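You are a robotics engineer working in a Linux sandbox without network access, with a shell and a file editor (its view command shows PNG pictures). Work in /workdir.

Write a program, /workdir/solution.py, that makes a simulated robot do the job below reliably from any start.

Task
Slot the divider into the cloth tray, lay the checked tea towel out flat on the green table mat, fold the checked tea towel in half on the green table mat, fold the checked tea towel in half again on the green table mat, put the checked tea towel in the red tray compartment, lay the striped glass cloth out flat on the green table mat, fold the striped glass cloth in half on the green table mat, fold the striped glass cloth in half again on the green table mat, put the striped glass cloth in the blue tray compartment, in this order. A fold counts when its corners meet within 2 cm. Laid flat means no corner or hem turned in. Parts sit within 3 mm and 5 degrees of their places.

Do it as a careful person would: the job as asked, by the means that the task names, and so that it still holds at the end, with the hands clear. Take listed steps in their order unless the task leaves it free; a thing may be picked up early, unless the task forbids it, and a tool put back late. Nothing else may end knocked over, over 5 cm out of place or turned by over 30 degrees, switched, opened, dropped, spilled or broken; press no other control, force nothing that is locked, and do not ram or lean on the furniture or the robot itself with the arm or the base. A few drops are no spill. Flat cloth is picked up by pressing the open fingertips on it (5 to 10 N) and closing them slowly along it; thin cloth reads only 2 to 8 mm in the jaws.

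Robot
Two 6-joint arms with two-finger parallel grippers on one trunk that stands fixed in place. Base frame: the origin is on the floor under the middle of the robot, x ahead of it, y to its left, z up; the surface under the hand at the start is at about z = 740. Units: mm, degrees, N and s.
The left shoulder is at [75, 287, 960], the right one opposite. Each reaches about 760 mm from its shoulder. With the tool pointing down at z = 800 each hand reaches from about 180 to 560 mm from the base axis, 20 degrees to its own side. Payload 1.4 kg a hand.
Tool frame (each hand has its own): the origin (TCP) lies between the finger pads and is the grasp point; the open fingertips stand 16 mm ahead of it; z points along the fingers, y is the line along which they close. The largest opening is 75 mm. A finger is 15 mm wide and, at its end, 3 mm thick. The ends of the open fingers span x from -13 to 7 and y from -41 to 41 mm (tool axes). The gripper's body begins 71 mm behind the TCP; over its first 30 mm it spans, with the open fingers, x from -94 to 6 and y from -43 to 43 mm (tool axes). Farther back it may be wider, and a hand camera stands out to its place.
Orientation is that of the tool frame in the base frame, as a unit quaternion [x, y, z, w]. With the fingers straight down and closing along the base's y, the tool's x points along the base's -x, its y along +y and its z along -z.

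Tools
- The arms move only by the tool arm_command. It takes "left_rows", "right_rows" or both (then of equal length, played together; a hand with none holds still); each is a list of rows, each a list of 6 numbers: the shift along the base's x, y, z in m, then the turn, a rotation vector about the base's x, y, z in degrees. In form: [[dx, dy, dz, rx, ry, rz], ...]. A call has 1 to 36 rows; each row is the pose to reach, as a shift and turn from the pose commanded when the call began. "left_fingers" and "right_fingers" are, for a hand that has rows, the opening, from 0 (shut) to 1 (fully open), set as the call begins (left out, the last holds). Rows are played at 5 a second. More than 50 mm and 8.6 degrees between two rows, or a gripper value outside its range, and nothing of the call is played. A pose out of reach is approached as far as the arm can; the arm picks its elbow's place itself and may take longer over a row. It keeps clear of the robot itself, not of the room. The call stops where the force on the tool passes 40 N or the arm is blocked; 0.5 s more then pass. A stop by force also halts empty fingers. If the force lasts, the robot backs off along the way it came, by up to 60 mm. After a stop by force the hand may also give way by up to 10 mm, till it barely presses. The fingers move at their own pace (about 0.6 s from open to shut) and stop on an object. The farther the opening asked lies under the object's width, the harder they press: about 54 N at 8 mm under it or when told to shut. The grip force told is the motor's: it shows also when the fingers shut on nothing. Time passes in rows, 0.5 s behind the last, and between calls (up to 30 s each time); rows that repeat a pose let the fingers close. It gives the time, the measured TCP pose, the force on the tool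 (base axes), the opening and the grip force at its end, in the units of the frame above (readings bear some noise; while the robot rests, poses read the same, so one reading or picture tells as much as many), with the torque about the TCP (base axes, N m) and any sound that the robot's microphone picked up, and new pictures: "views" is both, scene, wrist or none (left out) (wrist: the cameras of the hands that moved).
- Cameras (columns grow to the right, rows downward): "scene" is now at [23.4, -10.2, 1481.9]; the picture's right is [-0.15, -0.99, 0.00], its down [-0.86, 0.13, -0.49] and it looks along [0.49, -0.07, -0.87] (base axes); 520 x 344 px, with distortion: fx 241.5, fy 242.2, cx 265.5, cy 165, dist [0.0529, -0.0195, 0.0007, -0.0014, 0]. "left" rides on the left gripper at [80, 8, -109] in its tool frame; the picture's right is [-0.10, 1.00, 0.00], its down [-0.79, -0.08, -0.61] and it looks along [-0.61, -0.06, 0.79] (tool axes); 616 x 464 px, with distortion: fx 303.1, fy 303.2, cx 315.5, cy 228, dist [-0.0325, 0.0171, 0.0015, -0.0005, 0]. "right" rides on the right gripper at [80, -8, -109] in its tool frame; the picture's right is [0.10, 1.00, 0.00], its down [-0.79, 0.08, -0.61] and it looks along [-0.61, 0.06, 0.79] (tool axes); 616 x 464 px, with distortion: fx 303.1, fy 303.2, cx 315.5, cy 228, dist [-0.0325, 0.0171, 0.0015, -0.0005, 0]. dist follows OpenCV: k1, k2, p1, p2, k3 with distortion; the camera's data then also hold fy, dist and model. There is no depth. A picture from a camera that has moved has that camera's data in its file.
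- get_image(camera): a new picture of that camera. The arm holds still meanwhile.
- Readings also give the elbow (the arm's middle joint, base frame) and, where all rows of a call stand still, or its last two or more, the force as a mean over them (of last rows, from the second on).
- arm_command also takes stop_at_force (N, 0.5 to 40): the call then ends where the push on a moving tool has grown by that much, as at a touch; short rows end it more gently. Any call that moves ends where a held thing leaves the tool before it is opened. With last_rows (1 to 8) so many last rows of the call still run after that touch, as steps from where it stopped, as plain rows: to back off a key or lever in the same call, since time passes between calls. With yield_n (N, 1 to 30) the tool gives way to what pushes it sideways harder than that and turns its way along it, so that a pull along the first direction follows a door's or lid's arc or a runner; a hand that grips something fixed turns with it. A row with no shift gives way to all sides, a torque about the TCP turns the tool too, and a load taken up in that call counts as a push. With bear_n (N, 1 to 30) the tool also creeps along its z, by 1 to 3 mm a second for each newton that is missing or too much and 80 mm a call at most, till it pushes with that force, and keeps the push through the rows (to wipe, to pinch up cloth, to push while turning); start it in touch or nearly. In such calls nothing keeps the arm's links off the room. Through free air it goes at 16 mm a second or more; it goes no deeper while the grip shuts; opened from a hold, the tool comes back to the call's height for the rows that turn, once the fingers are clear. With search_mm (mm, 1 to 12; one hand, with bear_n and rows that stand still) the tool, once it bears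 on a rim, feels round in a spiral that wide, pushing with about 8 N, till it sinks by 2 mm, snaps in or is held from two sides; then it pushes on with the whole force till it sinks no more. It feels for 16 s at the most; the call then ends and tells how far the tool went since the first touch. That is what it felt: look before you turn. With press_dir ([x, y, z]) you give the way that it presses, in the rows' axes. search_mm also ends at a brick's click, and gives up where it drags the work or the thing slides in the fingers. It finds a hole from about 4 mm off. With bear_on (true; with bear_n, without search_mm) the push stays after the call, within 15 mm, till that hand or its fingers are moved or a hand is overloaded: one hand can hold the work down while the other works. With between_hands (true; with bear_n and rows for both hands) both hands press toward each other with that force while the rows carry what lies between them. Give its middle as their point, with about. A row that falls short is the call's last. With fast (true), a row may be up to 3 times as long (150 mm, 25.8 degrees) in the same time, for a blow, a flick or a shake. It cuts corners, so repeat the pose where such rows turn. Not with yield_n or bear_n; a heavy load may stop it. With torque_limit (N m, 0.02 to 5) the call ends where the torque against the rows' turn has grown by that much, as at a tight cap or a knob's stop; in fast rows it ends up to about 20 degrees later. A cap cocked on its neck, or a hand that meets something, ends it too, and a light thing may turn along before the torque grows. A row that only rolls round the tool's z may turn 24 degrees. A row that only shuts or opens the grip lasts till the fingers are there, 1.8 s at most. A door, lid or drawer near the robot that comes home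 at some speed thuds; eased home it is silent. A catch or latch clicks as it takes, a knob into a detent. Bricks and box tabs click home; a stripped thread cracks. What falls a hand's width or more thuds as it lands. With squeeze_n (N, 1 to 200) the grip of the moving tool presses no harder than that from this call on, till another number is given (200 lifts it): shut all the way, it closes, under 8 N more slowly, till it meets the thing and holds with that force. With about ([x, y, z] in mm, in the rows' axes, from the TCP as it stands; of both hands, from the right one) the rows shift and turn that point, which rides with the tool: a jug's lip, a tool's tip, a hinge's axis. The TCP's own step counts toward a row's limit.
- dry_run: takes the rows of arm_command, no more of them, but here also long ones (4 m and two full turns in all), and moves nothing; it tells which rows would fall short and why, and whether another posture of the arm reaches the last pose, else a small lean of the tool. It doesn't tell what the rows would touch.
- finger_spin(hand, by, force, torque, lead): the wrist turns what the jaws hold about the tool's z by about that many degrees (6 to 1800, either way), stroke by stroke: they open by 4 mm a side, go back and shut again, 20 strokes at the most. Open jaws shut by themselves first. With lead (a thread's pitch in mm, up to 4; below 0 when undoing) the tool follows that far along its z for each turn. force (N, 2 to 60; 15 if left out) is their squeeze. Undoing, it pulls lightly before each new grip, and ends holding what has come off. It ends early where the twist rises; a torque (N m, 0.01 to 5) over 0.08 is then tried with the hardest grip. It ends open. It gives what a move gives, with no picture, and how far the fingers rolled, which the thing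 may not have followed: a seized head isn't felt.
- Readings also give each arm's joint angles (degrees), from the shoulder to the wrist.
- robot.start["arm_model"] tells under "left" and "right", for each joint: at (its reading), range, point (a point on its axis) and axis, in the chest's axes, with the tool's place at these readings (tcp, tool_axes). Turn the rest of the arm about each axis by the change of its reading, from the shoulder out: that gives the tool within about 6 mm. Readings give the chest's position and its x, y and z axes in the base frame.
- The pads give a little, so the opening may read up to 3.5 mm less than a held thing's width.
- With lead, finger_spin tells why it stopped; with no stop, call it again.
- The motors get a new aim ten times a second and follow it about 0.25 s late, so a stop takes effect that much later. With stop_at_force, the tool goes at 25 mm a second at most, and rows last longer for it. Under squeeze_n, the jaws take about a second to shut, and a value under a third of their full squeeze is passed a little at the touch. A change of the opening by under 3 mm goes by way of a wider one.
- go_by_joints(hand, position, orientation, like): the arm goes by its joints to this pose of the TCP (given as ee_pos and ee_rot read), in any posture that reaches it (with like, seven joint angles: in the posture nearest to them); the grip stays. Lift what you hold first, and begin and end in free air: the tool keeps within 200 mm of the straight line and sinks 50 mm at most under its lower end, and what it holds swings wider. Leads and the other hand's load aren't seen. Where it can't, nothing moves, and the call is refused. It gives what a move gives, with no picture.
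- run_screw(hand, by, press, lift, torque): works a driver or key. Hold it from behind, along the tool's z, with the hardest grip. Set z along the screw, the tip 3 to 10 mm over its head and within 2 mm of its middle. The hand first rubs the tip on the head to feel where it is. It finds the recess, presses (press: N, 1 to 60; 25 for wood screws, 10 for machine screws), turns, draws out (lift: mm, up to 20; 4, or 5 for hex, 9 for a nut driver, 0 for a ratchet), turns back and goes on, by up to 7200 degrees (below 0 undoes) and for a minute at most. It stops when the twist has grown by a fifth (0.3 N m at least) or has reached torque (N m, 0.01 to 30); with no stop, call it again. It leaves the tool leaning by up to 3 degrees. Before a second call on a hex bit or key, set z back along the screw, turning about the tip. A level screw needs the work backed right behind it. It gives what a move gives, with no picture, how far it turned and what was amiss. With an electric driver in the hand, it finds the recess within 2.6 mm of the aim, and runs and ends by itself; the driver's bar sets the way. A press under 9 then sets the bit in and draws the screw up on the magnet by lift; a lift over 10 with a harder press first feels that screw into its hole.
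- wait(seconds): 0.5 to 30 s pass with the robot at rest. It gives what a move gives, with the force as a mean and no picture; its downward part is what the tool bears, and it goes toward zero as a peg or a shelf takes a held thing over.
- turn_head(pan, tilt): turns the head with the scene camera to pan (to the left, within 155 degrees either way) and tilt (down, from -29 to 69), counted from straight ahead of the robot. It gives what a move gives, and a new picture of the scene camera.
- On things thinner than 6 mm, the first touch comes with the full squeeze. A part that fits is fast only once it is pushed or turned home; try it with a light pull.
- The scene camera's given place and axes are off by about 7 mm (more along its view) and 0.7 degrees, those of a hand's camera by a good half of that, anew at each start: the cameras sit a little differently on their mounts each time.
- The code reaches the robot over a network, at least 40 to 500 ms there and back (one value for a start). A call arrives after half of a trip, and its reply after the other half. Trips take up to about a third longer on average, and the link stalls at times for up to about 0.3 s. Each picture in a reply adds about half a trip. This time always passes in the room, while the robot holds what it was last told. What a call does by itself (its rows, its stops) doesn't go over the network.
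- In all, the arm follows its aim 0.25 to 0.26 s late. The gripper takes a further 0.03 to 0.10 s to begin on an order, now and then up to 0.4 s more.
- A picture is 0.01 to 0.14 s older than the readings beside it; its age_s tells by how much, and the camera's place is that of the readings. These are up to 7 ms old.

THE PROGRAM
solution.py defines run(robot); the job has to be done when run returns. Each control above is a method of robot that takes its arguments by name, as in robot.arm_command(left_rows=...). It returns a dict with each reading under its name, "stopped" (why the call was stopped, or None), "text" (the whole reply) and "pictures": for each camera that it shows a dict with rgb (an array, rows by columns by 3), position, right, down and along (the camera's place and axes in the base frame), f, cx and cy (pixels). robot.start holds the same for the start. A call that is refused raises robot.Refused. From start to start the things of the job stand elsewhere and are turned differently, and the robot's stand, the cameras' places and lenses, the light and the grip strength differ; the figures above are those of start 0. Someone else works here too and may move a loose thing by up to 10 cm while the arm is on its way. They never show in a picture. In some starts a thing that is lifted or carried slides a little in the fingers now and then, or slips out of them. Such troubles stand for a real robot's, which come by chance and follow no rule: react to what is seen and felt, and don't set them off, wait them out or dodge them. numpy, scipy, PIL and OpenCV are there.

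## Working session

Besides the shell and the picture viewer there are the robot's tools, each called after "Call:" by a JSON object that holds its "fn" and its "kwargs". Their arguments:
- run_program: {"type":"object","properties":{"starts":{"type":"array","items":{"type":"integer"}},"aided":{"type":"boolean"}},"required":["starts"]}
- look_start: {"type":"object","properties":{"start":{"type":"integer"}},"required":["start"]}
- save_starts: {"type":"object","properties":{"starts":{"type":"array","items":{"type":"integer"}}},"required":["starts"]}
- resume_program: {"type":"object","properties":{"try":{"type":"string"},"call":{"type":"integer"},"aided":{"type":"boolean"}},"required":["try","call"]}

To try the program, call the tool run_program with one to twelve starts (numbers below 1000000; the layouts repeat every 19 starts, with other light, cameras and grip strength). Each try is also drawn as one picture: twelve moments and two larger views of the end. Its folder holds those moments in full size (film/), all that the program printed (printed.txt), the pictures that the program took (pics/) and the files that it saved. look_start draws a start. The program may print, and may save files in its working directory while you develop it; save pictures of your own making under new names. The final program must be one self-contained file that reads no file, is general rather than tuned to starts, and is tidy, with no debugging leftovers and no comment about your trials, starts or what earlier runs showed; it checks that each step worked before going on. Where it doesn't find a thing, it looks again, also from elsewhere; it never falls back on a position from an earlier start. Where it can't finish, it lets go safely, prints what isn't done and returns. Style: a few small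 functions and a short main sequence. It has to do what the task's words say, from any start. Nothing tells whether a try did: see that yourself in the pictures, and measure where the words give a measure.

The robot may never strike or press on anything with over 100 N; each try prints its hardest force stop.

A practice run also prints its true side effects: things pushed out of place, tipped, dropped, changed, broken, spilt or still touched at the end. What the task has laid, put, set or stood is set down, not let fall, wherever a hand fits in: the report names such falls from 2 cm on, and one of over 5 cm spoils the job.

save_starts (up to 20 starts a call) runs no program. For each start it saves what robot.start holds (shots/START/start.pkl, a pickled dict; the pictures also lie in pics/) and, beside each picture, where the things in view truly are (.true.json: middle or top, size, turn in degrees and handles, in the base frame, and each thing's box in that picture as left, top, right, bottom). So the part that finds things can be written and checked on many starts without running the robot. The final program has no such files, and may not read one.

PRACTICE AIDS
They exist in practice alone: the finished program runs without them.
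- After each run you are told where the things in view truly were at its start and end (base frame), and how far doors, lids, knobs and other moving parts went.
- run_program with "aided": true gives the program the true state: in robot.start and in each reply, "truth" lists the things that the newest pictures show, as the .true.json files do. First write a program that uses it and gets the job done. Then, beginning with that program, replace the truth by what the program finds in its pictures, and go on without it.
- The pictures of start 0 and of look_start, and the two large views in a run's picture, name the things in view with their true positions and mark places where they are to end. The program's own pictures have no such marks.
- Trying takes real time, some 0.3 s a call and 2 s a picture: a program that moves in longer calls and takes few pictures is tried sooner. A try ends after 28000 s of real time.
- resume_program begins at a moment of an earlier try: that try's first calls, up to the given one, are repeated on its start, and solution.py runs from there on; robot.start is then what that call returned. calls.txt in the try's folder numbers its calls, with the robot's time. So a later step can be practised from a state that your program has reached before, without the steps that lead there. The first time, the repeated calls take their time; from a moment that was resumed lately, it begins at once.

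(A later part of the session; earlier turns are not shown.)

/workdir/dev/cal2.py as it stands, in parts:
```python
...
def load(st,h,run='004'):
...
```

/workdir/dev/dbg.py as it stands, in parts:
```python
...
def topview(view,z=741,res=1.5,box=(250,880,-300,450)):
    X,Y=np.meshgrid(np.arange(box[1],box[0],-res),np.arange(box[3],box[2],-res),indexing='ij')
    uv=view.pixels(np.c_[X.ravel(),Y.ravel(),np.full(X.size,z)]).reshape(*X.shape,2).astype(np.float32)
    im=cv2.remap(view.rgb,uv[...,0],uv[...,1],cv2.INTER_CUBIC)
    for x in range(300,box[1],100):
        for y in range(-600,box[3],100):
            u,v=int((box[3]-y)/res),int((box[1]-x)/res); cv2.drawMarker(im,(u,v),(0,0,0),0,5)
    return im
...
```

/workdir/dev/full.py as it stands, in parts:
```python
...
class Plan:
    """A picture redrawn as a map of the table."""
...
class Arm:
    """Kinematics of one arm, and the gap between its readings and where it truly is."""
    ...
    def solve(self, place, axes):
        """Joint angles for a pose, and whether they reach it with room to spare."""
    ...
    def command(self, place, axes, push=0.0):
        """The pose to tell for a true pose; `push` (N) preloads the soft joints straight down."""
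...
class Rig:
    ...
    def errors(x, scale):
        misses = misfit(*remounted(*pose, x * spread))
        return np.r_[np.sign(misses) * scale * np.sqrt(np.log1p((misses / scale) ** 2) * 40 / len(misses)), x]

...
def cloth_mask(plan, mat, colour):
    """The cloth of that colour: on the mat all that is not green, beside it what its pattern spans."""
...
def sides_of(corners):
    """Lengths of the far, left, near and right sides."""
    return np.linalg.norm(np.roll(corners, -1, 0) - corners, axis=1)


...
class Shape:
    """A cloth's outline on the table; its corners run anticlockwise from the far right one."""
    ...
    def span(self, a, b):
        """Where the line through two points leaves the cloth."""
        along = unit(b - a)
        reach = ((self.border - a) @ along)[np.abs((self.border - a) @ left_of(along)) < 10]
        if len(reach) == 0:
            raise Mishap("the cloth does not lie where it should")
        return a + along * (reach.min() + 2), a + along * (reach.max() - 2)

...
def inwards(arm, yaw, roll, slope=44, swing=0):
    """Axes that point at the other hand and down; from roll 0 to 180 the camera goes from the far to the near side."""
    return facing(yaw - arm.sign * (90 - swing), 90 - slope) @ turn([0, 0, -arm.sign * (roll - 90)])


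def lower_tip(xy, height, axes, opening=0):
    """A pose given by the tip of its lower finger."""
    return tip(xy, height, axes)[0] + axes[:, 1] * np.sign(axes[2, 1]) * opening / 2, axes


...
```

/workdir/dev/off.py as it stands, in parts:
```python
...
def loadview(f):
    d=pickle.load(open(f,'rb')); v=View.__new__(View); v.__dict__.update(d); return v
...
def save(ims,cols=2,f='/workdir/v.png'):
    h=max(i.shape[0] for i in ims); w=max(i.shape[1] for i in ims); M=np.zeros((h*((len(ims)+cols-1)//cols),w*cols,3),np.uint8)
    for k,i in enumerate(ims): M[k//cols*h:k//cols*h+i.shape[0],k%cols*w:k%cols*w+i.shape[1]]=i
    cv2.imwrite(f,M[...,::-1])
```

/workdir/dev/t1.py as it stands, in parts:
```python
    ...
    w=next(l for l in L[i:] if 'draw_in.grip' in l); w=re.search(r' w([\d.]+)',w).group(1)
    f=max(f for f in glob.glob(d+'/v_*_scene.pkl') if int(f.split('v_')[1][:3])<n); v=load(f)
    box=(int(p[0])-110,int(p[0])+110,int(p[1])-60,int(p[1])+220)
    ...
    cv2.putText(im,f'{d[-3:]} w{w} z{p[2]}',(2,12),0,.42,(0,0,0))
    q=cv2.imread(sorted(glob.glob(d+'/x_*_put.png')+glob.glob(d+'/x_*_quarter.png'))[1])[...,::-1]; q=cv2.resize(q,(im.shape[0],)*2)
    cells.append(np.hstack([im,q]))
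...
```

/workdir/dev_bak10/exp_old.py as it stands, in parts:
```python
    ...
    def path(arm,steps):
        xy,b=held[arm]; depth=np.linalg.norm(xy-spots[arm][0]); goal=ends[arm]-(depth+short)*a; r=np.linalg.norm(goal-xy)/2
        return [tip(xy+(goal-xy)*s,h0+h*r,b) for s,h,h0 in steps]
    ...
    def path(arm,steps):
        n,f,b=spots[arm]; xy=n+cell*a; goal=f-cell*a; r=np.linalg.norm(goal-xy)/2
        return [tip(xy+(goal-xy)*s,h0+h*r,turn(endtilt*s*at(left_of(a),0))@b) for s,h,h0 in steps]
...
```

```bash
cd /workdir && grep -E "GRIP|JUT |SP |EDGE" runs/089_start272/log.txt | sed -E 's/  */ /g' | sed -n '1,6p;30,48p' | cut -c1-120; for d in runs/089_*; do echo "${d##*t} $(grep -hE 'GRIP' $d/log.txt | sed -E 's/.*GRIP (.).* \((.*), .*/\1\2/' | tr '\n' ' ') $(grep -h -m2 'JUT ' $d/log.txt | sed -E 's/.*JUT \S+ //; s/\] .*/]/; s/  */ /g' | tr '\n' ' ')"; done
```

```text
[54 67s] TEDGE [18.5 18.5 18.5 18.5 18.5 19. 19. 19. 19. 19. 19. 19. 19.5 19.5 19.5 19.5 19.5 19.5 19.5]
[54 67s] TEDGE 19.73 0.39 (array([283.3, -35.8]), np.float64(0.9877283074670686))
[121 203s] JUT 17.73 [280.2 119.6] [545.6 141.6]
[121 203s] JUT 21.43 [ 285.4 -138.3] [ 549.5 -161.8]
[123 205s] GRIP left (40, 0)
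[125 205s] GRIP right (46, 0)
[240 421s] GRIP right (46, 0)
[241 427s] SP [-4.9 45. 10.3 71.3] [ -2.8 -46.2 10.5 71.7]
[242 430s] SP [ -6.3 4.9 -34.4 71.3] [ -3. -5.3 -34.1 71.7]
[245 431s] SP [ -4.9 2.3 -13.3 62.7] [ -3.8 -1.9 -14.3 62. ]
[246 433s] SP [-3.2 0.8 -2.6 52.4] [-3.4 -0.2 -1.7 51.5]
[247 434s] SP [-4.3 0.5 2.5 30.4] [-4.1 -0.8 3.9 30.1]
[248 436s] SP [-1.1 -0.4 5.7 1.7] [-1.1 -1. 6.5 1.9]
[249 438s] SP [29.5 0.4 59.7 1.7] [29.7 1.3 59.6 1.9]
[314 559s] JUT 26.88 [280.6 52.1] [544. 70.7]
[314 559s] JUT 28.24 [ 285.3 -100.3] [ 532. -135.3]
[316 561s] GRIP left (40, 0)
[318 561s] GRIP right (46, 0)
[319 567s] SP [-5.2 42.7 9.3 72.1] [ -3.7 -43.6 11.6 72. ]
[320 569s] SP [ -4.3 4.5 -34.7 72.1] [ -2.9 -3.4 -33.9 72. ]
[323 571s] SP [ -3.5 1.5 -14.4 61.7] [ -4. -2.4 -13.2 61.8]
[324 573s] SP [-2.7 -0.2 -3. 51.7] [-2.8 -0.9 -2.2 52.3]
[325 574s] SP [-3.1 0.3 3. 29.9] [-4.1 -0.2 4.2 30. ]
[326 576s] SP [ 0.4 -3.1 8.6 2.4] [-0.7 2.5 8. 2.9]
[327 578s] SP [26.5 0.1 58.6 2.4] [28.5 0.7 59.8 2.9]
266 l40 r40 l40 r40 l40 r40  [275.5 123.5] [ 280.9 -127.1] 
267 l40 r40 l40 r40 l40 r40  [273.3 128.5] [ 278.8 -129.1] 
268 l40 r52 l40 r52  [277.4 118.1] [ 279.2 -136.9] 
269 l40 r40 l40 r40 l40 r40  [280.4 125.5] [ 285.1 -129.2] 
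270 l46 r40 l46 r40 l46 r40  [275.9 132.2] [ 280.7 -118.5] 
271 l40 r40 l40 r40 l40 r40 l40 r40  [268.8 115.1] [ 270.6 -138.3] 
272 l40 r46 l40 r46 l40 r46 l40 r46 l40 r46 l40 r46  [280.2 119.6] [ 285.4 -138.3] 
273 l40 r40 l40 r46 l40 r40  [283.3 115. ] [ 281.2 -139.8] 
274 l46 r40 l40 r40  [279.3 119.4] [ 280.6 -133. ] 
275 l40 r40 l40 r40  [276.5 118.8] [ 281.1 -134.2] 
276 l46 r40 l46 r40  [278.5 120.6] [ 282. -129.6] 
277 l46 r40 l40 r40 l40 r40  [273.6 129.3] [ 277.8 -121.1] 
```

```bash
cd /workdir && grep -E "JUT |scoop \||SP |MISHAP" runs/089_start272/log.txt | sed -n '8,40p' | sed -E 's/  */ /g' | cut -c1-200 | grep -vE "MISHAP" | head -30; grep -n "def play" -A62 dev/p1_core.py
```

```text
[133 222s] JUT 18.04 [280.2 119.7] [545.7 139.7]
[133 222s] JUT 21.66 [ 285.4 -137.7] [ 549.5 -162.4]
[138 230s] . scoop |l [296.1 156.1 784.2] e[0.9 0.1 0.5] Fz3 w71.6 t28.5 |r [ 305.3 -175.1 782. ] e[ 1.2 -1.4 -0.1] Fz-0 w72.3 t-25.4 
[138 230s] SP [-5.9 43.6 10.6 71.6] [ -4.3 -45.3 9.9 72.3]
[139 232s] . scoop |l [292.7 151.6 740.1] e[0. 0. 0.] Fz-1 w71.6 t31.5 |r [ 308.1 -170. 745.7] e[0. 0. 0.] Fz1 w72.3 t-30.2 stopped in row 6 (right hand): the force on the tool passed its limit at 40 
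[141 232s] SP [ -6.6 39.9 -35. 71.6] [ 3. -41.9 -29. 72.3]
[142 235s] . scoop |l [337.6 174.7 865.1] e[ 1.7 -0.5 0.7] Fz-2 w61.8 t14.3 |r [ 343.2 -193.8 860.2] e[-1.6 -0.5 -2.2] Fz-2 w62.6 t-9.6 
[147 242s] JUT 18.03 [280.2 119.4] [546.7 141.5]
[147 242s] JUT 21.41 [ 285.4 -137.8] [ 549.6 -162.5]
[152 250s] . scoop |l [294.8 155. 786. ] e[-0.4 -0.8 2.3] Fz1 w71.8 t28.9 |r [ 305.7 -173.9 782.9] e[ 1.7 -0.2 0.9] Fz1 w72.6 t-25.8 
[152 250s] SP [-6.9 42.9 12.2 71.8] [ -3.7 -44.2 10.6 72.6]
[153 252s] . scoop |l [291.8 150.1 741.6] e[0. 0. 0.] Fz-2 w71.8 t31.4 |r [ 308.1 -169.2 745.2] e[0. 0. 0.] Fz1 w72.6 t-29.9 stopped in row 6 (right hand): the force on the tool passed its limit at 40
[153 252s] SP [ -7.3 39.4 -33.5 71.8] [ 2.8 -41.4 -29.4 72.6]
[154 254s] . scoop |l [336.2 173.8 866.2] e[ 0.3 -1.1 1.7] Fz-1 w62.1 t14.3 |r [ 341.6 -193.7 859. ] e[-3.1 -0.4 -3.4] Fz0 w62.5 t-9.5 
[159 261s] JUT 18.03 [280.2 119.4] [546.2 141.2]
[159 261s] JUT 21.42 [ 285.4 -137.8] [ 549.4 -161.8]
[164 268s] . scoop |l [297.8 155. 784.6] e[ 2.6 -0.9 0.9] Fz0 w71.9 t28.8 |r [ 305.9 -173.9 784.3] e[ 1.8 -0.2 2.3] Fz3 w72.7 t-25.5 
[164 268s] SP [-4.2 42.7 10.9 71.9] [ -3.7 -44.3 12.1 72.7]
[165 270s] . scoop |l [293.6 151. 740.9] e[0. 0. 0.] Fz-1 w71.9 t31.4 |r [ 308.3 -169.3 746.6] e[0. 0. 0.] Fz1 w72.7 t-30.1 stopped in row 6 (right hand): the force on the tool passed its limit at 40 
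[165 270s] SP [ -5.7 40. -34.2 71.9] [ 2.9 -41.2 -28.1 72.7]
[166 272s] . scoop |l [333.6 174.5 864.2] e[-2.4 -0.5 -0.3] Fz-1 w62.0 t14.0 |r [ 342. -193.7 858. ] e[-2.8 -0.3 -4.4] Fz-0 w62.4 t-9.5 
[236 420s] JUT 22.58 [280.3 116.8] [538.7 142.7]
[236 420s] JUT 24.48 [ 285.3 -135.7] [ 534. -154.2]
[241 427s] . scoop |l [296.7 154.6 784. ] e[1.4 1.4 0.3] Fz0 w71.3 t28.9 |r [ 306.4 -173.9 782.4] e[ 2.4 -2.2 0.4] Fz3 w71.7 t-25.3 
[241 427s] SP [-4.9 45. 10.3 71.3] [ -2.8 -46.2 10.5 71.7]
[242 430s] . scoop |l [291.7 111.3 740.6] e[-2.5 1.1 0.4] Fz-1 w71.3 t31.6 |r [ 303. -131.6 739.6] e[ 0.8 -1.5 0.9] Fz1 w71.7 t-28.8 
[242 430s] SP [ -6.3 4.9 -34.4 71.3] [ -3. -5.3 -34.1 71.7]
[243 431s] . scoop |l [290.3 111. 759.3] e[-0.7 0.2 0.9] Fz-5 w62.7 t31.6 |r [ 298.7 -130.5 757. ] e[ 0.1 0. -0.2] Fz-3 w62.0 t-28.9 
[245 431s] SP [ -4.9 2.3 -13.3 62.7] [ -3.8 -1.9 -14.3 62. ]
423:    def play(self, paths, speed=200.0, hold=0, fingers=None, **options):
424-        """Plays {arm: [(place, axes[, push]), ...]} together. Gives None, or why the robot stopped."""
425-        rows, ends = self.rows(paths, speed)
426-        rows = {arm: poses[1:] + poses[-1:] * hold for arm, poses in rows.items()}
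427-        while any(rows.values()):
428-            call = {arm.side + "_fingers": float(np.clip(mm / 75, 0, 1)) for arm, mm in (fingers or {}).items()}
429-            for arm, poses in rows.items():
430-                call[arm.side + "_rows"] = [row_between(arm.told, pose) for pose in poses[:36]]
431-            reply = self.take(self.robot.arm_command(**call, **options))
432-            short = [(int(row), float(mm)) for row, mm in re.findall(r"\(row (\d+):.*?short by ([\d.]+) mm", reply["text"])]
433-            played = min(short)[0] if short else 36         # a row that falls short ends the call
434-            stop = reply["stopped"] or ("out of reach" if any(mm > 8 for _, mm in short) else None)
435-            for arm, poses in rows.items():
436-                arm.told, rows[arm] = poses[:played][-1], poses[played:]
437-                if stop:
438-                    arm.told, arm.aim, arm.push = arm.reading, arm.pose, 0.0
439-                elif arm in ends:
440-                    arm.aim, arm.push = ends[arm][:2], ends[arm][2]
441-                arm.adrift |= bool(stop or short)
442-            DBG.moved(self, paths, reply)  #DBG
443-            if stop:
444-                return stop
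445-        return None
446-
447-    def move(self, paths, **options):
448-        if stop := self.play(paths, **options):
449-            raise Mishap(stop)
450-
451-    def can_follow(self, arm, poses):
452-        """Whether the robot lets the hand go through these poses."""
453-        rows = [row_between(arm.told, arm.command(*pose)) for pose in poses]
454-        return "short by" not in self.robot.dry_run(**{arm.side + "_rows": rows})["text"]
455-
456-    def grip(self, fingers, squeeze=200, rows=1):
457-        """Sets {arm: opening} with the hands standing still."""
458-        self.play({arm: [] for arm in fingers}, hold=rows, fingers=fingers, squeeze_n=squeeze)
459-
460-    def jump(self, arm, place, axes):
461-        """Goes through free air by the joints, which also renews the commanded pose."""
462-        axes = arm.leaned(place, axes)
463-        told = arm.command(place, axes)
464-        try:
465-            reply = self.take(self.robot.go_by_joints(hand=arm.side, position=told[0].tolist(),
466-                                                      orientation=Rotation.from_matrix(told[1]).as_quat().tolist()))
467-        except self.robot.Refused:
468-            return self.play({arm: [(place, axes)]})
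469-        arm.told, arm.aim = (arm.reading, arm.pose) if reply["stopped"] else (told, (place, axes))
470-        arm.push, arm.adrift = 0.0, bool(reply["stopped"])
471-        DBG.moved(self, [arm], reply)  #DBG
472-        return reply["stopped"]
473-
474-    def park(self, arms=None, wide=False):
475-        """Takes the hands up and aside, out of the head's view of the mat (wide: of the whole table)."""
476-        paths = {}
477-        for arm in arms or self.arms:
478-            bearing = arm.sign * (55 if wide else 12)
479-            place = at(arm.points[0, :2] + 270 * towards(bearing), 960)
480-            rise = arm.aim[0] + UP * max(0.0, 850 - arm.aim[0][2])
481-            paths[arm] = [(rise, arm.aim[1]), (place, facing(bearing))]
482-        self.play(paths, speed=240, hold=1)
483-        for arm in 3 * list(paths):
484-            if arm.adrift and self.jump(arm, *paths[arm][-1]):
485-                self.play({arm: [(arm.aim[0] + [0, 40 * arm.sign, 20], arm.aim[1])]})
```

```bash
cd /workdir && ls runs/089_start272 | grep -v "^x_" | tr '\n' ' '; sed -n '123,129p' runs/089_start272/calls.txt | cut -c1-420; sed -n '/^class Arm/,/^class Rig/p' dev/p1_core.py
```

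```text
calls.txt film film.png log.txt m_cal.pkl m_flatred.pkl m_halfred.pkl m_hturnedred.pkl m_quarterred.pkl m_turnedred.pkl pics printed.txt solution.py v_054_right.pkl v_057_scene.pkl v_058_scene.pkl v_060_right.pkl v_062_right.pkl v_068_right.pkl v_074_right.pkl v_078_right.pkl v_081_scene.pkl v_090_scene.pkl v_097_scene.pkl v_104_scene.pkl v_112_scene.pkl v_113_scene.pkl v_121_scene.pkl v_133_scene.pkl v_140_left.pkl v_141_right.pkl v_147_scene.pkl v_159_scene.pkl v_171_scene.pkl v_173_scene.pkl v_180_scene.pkl v_187_scene.pkl v_194_scene.pkl v_201_scene.pkl v_214_scene.pkl v_221_scene.pkl v_229_scene.pkl v_236_scene.pkl v_244_left.pkl v_245_right.pkl v_251_left.pkl v_252_right.pkl v_254_left.pkl v_255_right.pkl v_261_scene.pkl v_263_left.pkl v_265_left.pkl v_268_right.pkl v_277_scene.pkl v_278_scene.pkl v_286_scene.pkl v_293_scene.pkl v_300_scene.pkl v_307_scene.pkl v_314_scene.pkl v_322_left.pkl v_323_right.pkl v_328_scene.pkl v_329_scene.pkl v_331_left.pkl v_332_right.pkl v_334_left.pkl v_335_right.pkl v_341_scene.pkl v_343_left.pkl v_345_left.pkl v_349_scene.pkl v_356_scene.pkl v_358_right.pkl v_370_right.pkl 123 205.0 s dry_run
124 205.2 s dry_run
125 205.5 s dry_run
126 210.6 s arm_command
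127 212.6 s arm_command
128 214.6 s arm_command
129 215.7 s arm_command
class Arm:
    """Kinematics of one arm, and the gap between its readings and where it truly is."""

    JOINTS = [0, 1, 3, 4, 5, 6]
    # Joint offsets, sag of joints 2 to 4, shift of the foot, shift and turn of the camera: expected value and spread.
    USUAL = np.array([0, 0, 0, 0, 0, 0, 0.04, 0.08, 0.25, 0, 0, 0, 0, 0, 0, 0, 0, 0])
    SPREAD = np.array([1, 1, 1, 3, 2.5, 3.5, 0.02, 0.04, 0.15, 14, 12, 4, 4, 4, 8, 0.4, 0.4, 0.4])

    def __init__(self, side, start):
        model, chest = start["arm_model"][side], np.array(start["chest position"])
        self.side, self.sign = side, 1 if side == "left" else -1
        self.zero, self.limits = np.array(model["at"])[self.JOINTS], np.array(model["range"])[self.JOINTS]
        self.axes = np.array([unit(model["axis"][j]) for j in self.JOINTS])
        self.points, self.tcp = np.array(model["point"])[self.JOINTS] + chest, model["tcp"] + chest
        self.tool = Rotation.from_matrix(np.array(model["tool_axes"]).T).as_matrix()
        self.errors = self.USUAL.copy()
        self.read(start)
        self.told = self.reading       # the commanded pose, in the readings' terms
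        self.aim = self.pose           # the true pose that it stands for
        self.push, self.adrift = 0.0, False
        camera = View(start["pictures"][side])
        self.mount = self.reading[1].T @ (camera.place - self.reading[0]), self.reading[1].T @ camera.axes

    def read(self, reply):
        self.reading = (np.array(reply[self.side + "_ee_pos"], float),
                        Rotation.from_quat(reply[self.side + "_ee_rot"]).as_matrix())
        self.joints = np.array(reply[self.side + "_joint angles"], float)[self.JOINTS]
        self.force, self.width = np.array(reply[self.side + "_contact_force"]), reply[self.side + "_width"]

    def chain(self, joints):
        """Tool place and axes, and each joint's point and axis."""
        axes, shift, points, pins = np.eye(3), np.zeros(3), [], []
        for point, axis, angle in zip(self.points, self.axes, joints - self.zero):
            points.append(axes @ point + shift)
            pins.append(axes @ axis)
            step = turn(axis * angle)
            shift, axes = shift + axes @ (point - step @ point), axes @ step
        return axes @ self.tcp + shift, axes @ self.tool, np.array(points), np.array(pins)

    def bearing(self, place):
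        return heading(place[:2] - self.points[0, :2])

    def solve(self, place, axes):
        """Joint angles for a pose, and whether they reach it with room to spare."""
        joints = np.array([self.bearing(place) * self.axes[0, 2], 30, 80, 50, 90, 0])
        joints[5] = wrap(heading(axes[:, 1]) - 90 - self.bearing(place)) * np.sign(self.chain(joints)[3][5, 2])
        for _ in range(25):
            here, tool, points, pins = self.chain(joints)
            miss = np.r_[place - here, 200 * cv2.Rodrigues(axes @ tool.T)[0].ravel()]
            if np.linalg.norm(miss) < 0.2:
                return joints, joints[2] > 32
            slopes = np.vstack([np.cross(pins, here - points).T, 200 * pins.T])
            step = np.degrees(np.linalg.solve(slopes.T @ slopes + 25 * np.eye(6), slopes.T @ miss))
            joints = np.clip(joints + step * min(1, 25 / np.abs(step).max()), self.limits[:, 0] + 3, self.limits[:, 1] - 3)
        return joints, False

    def gap(self, joints, errors=None):
        """The turn and shift that take read places to true ones in this posture."""
        errors = self.errors if errors is None else errors
        place, axes, points, pins = self.chain(joints)
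        weights = [(1.5, (points[1] + points[2]) / 2), (1.0, (points[2] + points[3]) / 2),
                   (0.5, points[4]), (0.4, points[5]), (0.6, points[5] + 40 * axes[:, 2])]
        bent = joints + errors[:6]
        for j in (1, 2, 3):
            moment = sum(mass * (centre - points[j]) for mass, centre in weights[j - 1:])
            bent[j] += errors[5 + j] * 0.00981 * (pins[j, 1] * moment[0] - pins[j, 0] * moment[1])
        true_place, true_axes, _, _ = self.chain(bent)
        rotation = true_axes @ axes.T
        return rotation, true_place + errors[9:12] - rotation @ place

    @property
    def pose(self):
        """Where the tool truly is."""
        rotation, shift = self.gap(self.joints)
        return rotation @ self.reading[0] + shift, rotation @ self.reading[1]

    def command(self, place, axes, push=0.0):
        """The pose to tell for a true pose; `push` (N) preloads the soft joints straight down."""
        told = place, axes
        for _ in range(2):
            joints, reached = self.solve(*told)
            rotation, shift = self.gap(joints)
            told = rotation.T @ (place - shift), rotation.T @ axes
        if push:
            here, tool, points, pins = self.chain(joints)
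            torques = np.cross(pins, here - points) @ (-push * UP) / 1000
            there, sprung, _, _ = self.chain(joints + np.degrees(torques / JOINT_STIFFNESS))
            told = told[0] + there - here, sprung @ tool.T @ told[1]
        return told

    def reaches(self, place, axes):
        return self.solve(*self.command(place, axes))[1]

    def leaned(self, place, axes):
        """The axes, with the fingers swung away from the shoulder as far as the place needs."""
        pivot = np.r_[towards(self.bearing(place) - 90), 0]
        return next((tried for lean in range(0, 72, 4) if self.reaches(place, tried := turn(lean * pivot) @ axes)), axes)

    def camera(self, view, joints, errors=None):
        rotation, shift = self.gap(joints, errors)
        errors = self.errors if errors is None else errors
        return remounted(rotation @ view.place + shift, rotation @ view.axes, errors[12:])

    def calibrate(self, sightings, mat):
        """Fits the errors to (view, joints, mat lines) sightings and to the fingers in them; gives the misfit."""
        view = sightings[0][0]
        local = (TIP_EDGES - self.mount[0]) @ self.mount[1]
        steady = np.percentile([s[0].rgb for s in sightings], 75, axis=0)
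        seen = finger_points(steady, view.pixels(view.place + local @ view.axes.T))
        if seen is None:
            return np.inf

        def misfit(scaled):
            errors = self.USUAL + scaled * self.SPREAD
            tips = (local - errors[12:15]) @ turn(errors[15:])
            return np.concatenate([line_errors(*self.camera(v, q, errors), lines, mat, MAT_Z) for v, q, lines in sightings]
                                  + [600 * (tips / tips[:, 2:] - view.rays(seen))[:, :2].ravel(), scaled])

        fit = least_squares(misfit, least_squares(misfit, np.zeros(18), max_nfev=8).x, loss="soft_l1", f_scale=2, max_nfev=12)
        self.errors = self.USUAL + fit.x * self.SPREAD
        return np.median(np.abs(fit.fun[:-22]))


class Rig:
```

```bash
cd /workdir && cat dev/off.py; cat dev/ed.py; python3 - <<'E'
import json,glob
for f in sorted(glob.glob('shots/*/pics/*scene.true.json'))[:20]:
    d=json.load(open(f)); d=d if isinstance(d,list) else d.get('things',d)
    for t in d:
        if 'mat' in t['name']: print(f.split('/')[1],{k:v for k,v in t.items() if k in('middle','top','turn','turn_deg','position')},end='; ')
E
python3 - <<'E'
import sys,pickle; sys.path.insert(0,'/workdir/dev')
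from off import *
for s,side,xy,roll in ((272,1,(285.4,-138),46),(272,1,(285.4,-138),40),(268,1,(279,-137),46),(266,1,(281,-127),40),(269,1,(285,-129),40),(271,1,(270.6,-138),40),(270,0,(276,132),40),(266,0,(275,123),40)):
    st=pickle.load(open(f'/workdir/runs/089_start{s}/m_cal.pkl','rb'))
    a=Arm.__new__(Arm); a.__dict__.update(st['arms'][side]); yaw=st['rig']['edge'][1]
    p=lower_tip(np.array(xy)+[-5,42*a.sign],-35,inwards(a,yaw,roll),72); t=a.command(*p)
    print(s,side,roll,a.solve(*t),t[0]-p[0],(t[0]+t[1]@[-94,0,-86])-(p[0]+p[1]@[-94,0,-86]),p[0]+p[1]@[-94,0,-86],p[0]+p[1]@[80,0,-109],a.errors[9:12])
print(a.limits.T)
E
```

```text
import sys,pickle,glob,os; sys.path.insert(0,'/workdir/dev')
os.system('python3 /workdir/dev/build.py lib')
from full import *
def loadview(f):
    d=pickle.load(open(f,'rb')); v=View.__new__(View); v.__dict__.update(d); return v
def draw(plan,border=None,pts=(),sc=2,lines=()):
    im=np.ascontiguousarray(cv2.resize(plan.rgb,None,fx=sc,fy=sc,interpolation=cv2.INTER_CUBIC))
    P=lambda p:tuple(np.round(((np.array(p)[:2]-plan.origin)/plan.step+.5)*sc-.5).astype(int)[::-1].tolist())
    if border is not None:
        for p in border[::2]: cv2.circle(im,P(p),0,(255,255,0))
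    for p in pts: cv2.drawMarker(im,P(p),(0,0,0),0,9)
    for q in lines: cv2.polylines(im,[np.array([P(p) for p in q])],True,(0,255,255))
    return np.ascontiguousarray(im[::-1,::-1])
def save(ims,cols=2,f='/workdir/v.png'):
    h=max(i.shape[0] for i in ims); w=max(i.shape[1] for i in ims); M=np.zeros((h*((len(ims)+cols-1)//cols),w*cols,3),np.uint8)
    for k,i in enumerate(ims): M[k//cols*h:k//cols*h+i.shape[0],k%cols*w:k%cols*w+i.shape[1]]=i
    cv2.imwrite(f,M[...,::-1])
import re
def sub(f,a,b):
    s=open(f).read(); assert s.count(a)==1,(f,a,s.count(a)); open(f,'w').write(s.replace(a,b))
def func(f,name,new):
    s=open(f).read(); m=re.search(r'^def '+name+r'\(.*?(?=^def |^class |\Z)',s,re.S|re.M); open(f,'w').write(s[:m.start()]+new.strip('\n')+'\n'+('\n\n' if m.end()<len(s) else '')+s[m.end():])
P1,P2,P3,P4,P5=['/workdir/dev/'+n+'.py' for n in ('p1_core','p2_divider','p3_cloth','p4_fold','p5_job')]
EXP,DB='/workdir/dev/exp.py','/workdir/dev/dbg.py'
0 {'top': [575.0, -30.0, 741.0]}; 1 {'top': [575.0, -30.0, 741.0]}; 10 {'top': [575.0, -30.0, 741.0]}; 11 {'top': [575.0, -30.0, 741.0]}; 12 {'top': [575.0, -30.0, 741.0]}; 13 {'top': [575.0, -30.0, 741.0]}; 14 {'top': [575.0, -30.0, 741.0]}; 15 {'top': [575.0, -30.0, 741.0]}; 16 {'top': [575.0, -30.0, 741.0]}; 17 {'top': [575.0, -30.0, 741.0]}; 18 {'top': [575.0, -30.0, 741.0]}; 2 {'top': [575.0, -30.0, 741.0]}; 3 {'top': [575.0, -30.0, 741.0]}; 4 {'top': [575.0, -30.0, 741.0]}; 5 {'top': [575.0, -30.0, 741.0]}; 6 {'top': [575.0, -30.0, 741.0]}; 7 {'top': [575.0, -30.0, 741.0]}; 8 {'top': [575.0, -30.0, 741.0]}; 9 {'top': [575.0, -30.0, 741.0]}; 272 1 46 (array([  10.2,   25.3,  158.1,  -16.2,   43.1, -115. ]), False) [-16.    7.3   5.9] [-18.    5.2   4.4] [ 236.2 -186.3  847.1] [ 358.9 -287.7  773. ] [25.8 -5.7 -2.8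]
272 1 40 (array([  10.4,   25.1,  159.7,  -17.8,   43.1, -115. ]), False) [-16.1   7.3   6.1] [-18.1   5.5   4.3] [ 226.3 -190.1  843.4] [ 361.2 -282.   778.9] [25.8 -5.7 -2.8]
268 1 46 (array([  11.2,   22.3,  161.3,  -19.6,   45.4, -115. ]), False) [-12.    4.6  11.4] [-19.9   4.4   6.3] [ 229.8 -184.8  847.1] [ 351.2 -287.6  773. ] [26.6 -2.1 -6.9]
266 1 40 (array([   9.7,   25.9,  157.9,  -14.8,   42.1, -115. ]), False) [-11.5  -4.8   3.6] [-8.1 -5.8  5.7] [ 221.9 -179.1  843.4] [ 356.9 -270.9  778.9] [11.7  4.4 -1.7]
269 1 40 (array([  11.3,   25.5,  157.4,  -13.7,   45.1, -115. ]), False) [-12.8  -2.    1.7] [-13.1  -1.8   1.5] [ 225.9 -180.9  843.4] [ 360.5 -273.2  778.9] [10.6  0.9 -3.5]
271 1 40 (array([   9.5,   26.2,  157.4,  -13.4,   44.4, -115. ]), False) [ 1.   0.8 -0.7] [3.  2.1 0.9] [ 211.4 -189.4  843.4] [ 345.2 -283.   778.9] [-0.1 -0.2 -1.5]
270 0 40 (array([  14.2,   25.3,  161.4,  -24.3,   44.8, -115. ]), False) [ -8.4 -12.9   6. ] [-12.3  -9.3   2.5] [216.6 182.3 843.4] [348.4 278.6 778.9] [16.   6.6 -1.3]
266 0 40 (array([  13.1,   25.6,  158.2,  -17.1,   44. , -115. ]), False) [-6.3 -1.6  3.4] [-3.3  1.   5. ] [215.6 173.2 843.4] [347.2 269.7 778.9] [-0.3 -2.3 -3.5]
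[[-148.  -88.    2.  -88.    2. -118.]
 [ 173.  118.  175.   88.  178.  118.]]
```

```bash
cd /workdir && python3 - <<'E'
import sys; sys.path.insert(0,'/workdir/dev')
from off import *
from dbg import topview
rows=[[],[],[],[]]
for s in (266,267,269,270,271,273,274,275,276):
    d=f'/workdir/runs/089_start{s}/'
    num=lambda f:int(f.split('/')[-1].split('_')[1])
    nq=num(sorted(glob.glob(d+'x_*_quarter.png'))[0]); ns=num(sorted(glob.glob(d+'x_*_scorner.png'))[0])
    vs=sorted(glob.glob(d+'v_*_scene.pkl'))
    for r,n in zip(rows,(nq,ns)):
        v=loadview([f for f in vs if num(f)<n][-1]); p=Plan(v); sh=Shape(p,cloth_mask(p,v.mat,'red'),v.mat); c=sh.middle.astype(int)
        print(s,c,sides_of(sh.corners),np.linalg.norm(np.subtract(*sh.span(sh.middle+[45,0],sh.middle+[45,1]))).round(),end=' | ')
        r.append(topview(v,743,1.2,(c[0]-108,c[0]+108,c[1]-126,c[1]+126)))
    print()
    rows[2].append(cv2.resize(cv2.imread(sorted(glob.glob(d+'x_*_edge.png'))[0])[...,::-1],(210,180)))
    f=sorted(glob.glob(d+'x_*_put.png')); rows[3].append(cv2.resize(cv2.imread(f[0])[20:-20,:,::-1],(210,180)) if f else rows[2][-1]*0)
save(sum(rows,[]),9)
E
```

```text
266 [472  -6] [190.1 166.  202.  144.5] 204.0 | 266 [ 609 -112] [191.1 164.5 200.6 154.2] 204.0 | 
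267 [476  -9] [200.1 165.1 208.4 144. ] 208.0 | 267 [641 -99] [201.6 169.4 200.  144.3] 214.0 | 
269 [480 -23] [207.2 153.2 205.9 146.1] 212.0 | 269 [ 614 -130] [198.3 156.  201.  146. ] 214.0 | 
270 [475 -23] [192.7 160.6 200.  152. ] 200.0 | 270 [ 597 -105] [198.9 158.5 205.5 148. ] 204.0 | 
271 [466 -17] [208.2 154.9 198.5 142.1] 218.0 | 271 [ 629 -129] [222.6 155.3 205.7 137.2] 220.0 | 
273 [476 -36] [204.2 146.5 209.2 145.6] 218.0 | 273 [ 629 -135] [208.5 151.9 211.2 146. ] 218.0 | 
274 [476 -21] [208.6 151.5 192.  150.5] 204.0 | 274 [ 682 -128] [200.1 163.7 206.1 157.5] 204.0 | 
275 [480 -24] [202.1 155.3 186.3 152.1] 202.0 | 275 [ 664 -123] [199.5 158.1 186.  159.2] 204.0 | 
276 [470 -25] [204.1 154.1 204.1 160.4] 210.0 | 276 [ 728 -225] [ 80.1 159.9 143.  115.2] 90.0 | 
```

View /workdir/v.png

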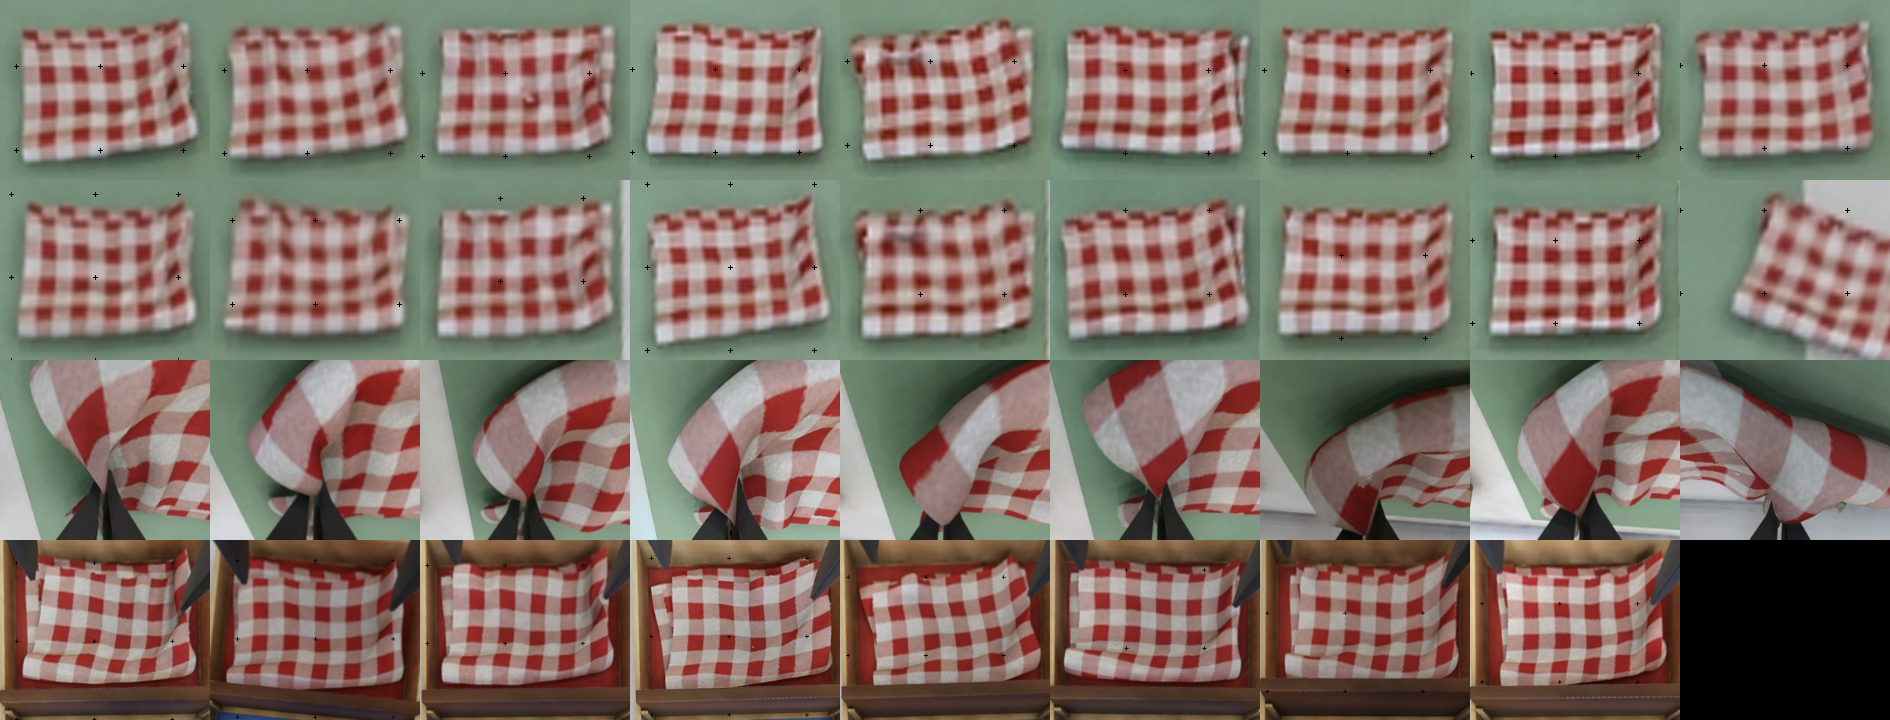

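```bash
cd /workdir && ls runs/089_start276/film | tr '\n' ' '; python3 - <<'E'
import cv2,glob,numpy as np
rows=[]
for s in (276,267):
    d=f'/workdir/runs/089_start{s}/'
    fs=sorted(glob.glob(d+'x_*_scene.png')); 
    pick=[fs[int(i)] for i in np.linspace(0,len(fs)-1,16)] if s==267 else fs[:4]+fs[8:-8:max(1,(len(fs)-16)//4)][:4]+fs[-8:]
    ims=[]
    for f in pick:
        im=cv2.resize(cv2.imread(f)[60:230,260:460],None,fx=1.2,fy=1.2); cv2.putText(im,f'{s} '+f.split('x_')[-1][:3],(2,12),0,.45,(0,255,255),1); ims.append(im)
    while len(ims)<16: ims.append(im*0)
    rows+=[np.hstack(ims[:8]),np.hstack(ims[8:])]
cv2.imwrite('/workdir/v.png',np.vstack(rows))
E
```

```text
00_0s.png 01_36s.png 02_73s.png 03_105s.png 04_153s.png 05_203s.png 06_249s.png 07_331s.png 08_365s.png 09_400s.png 10_468s.png 11_476s.png 
```

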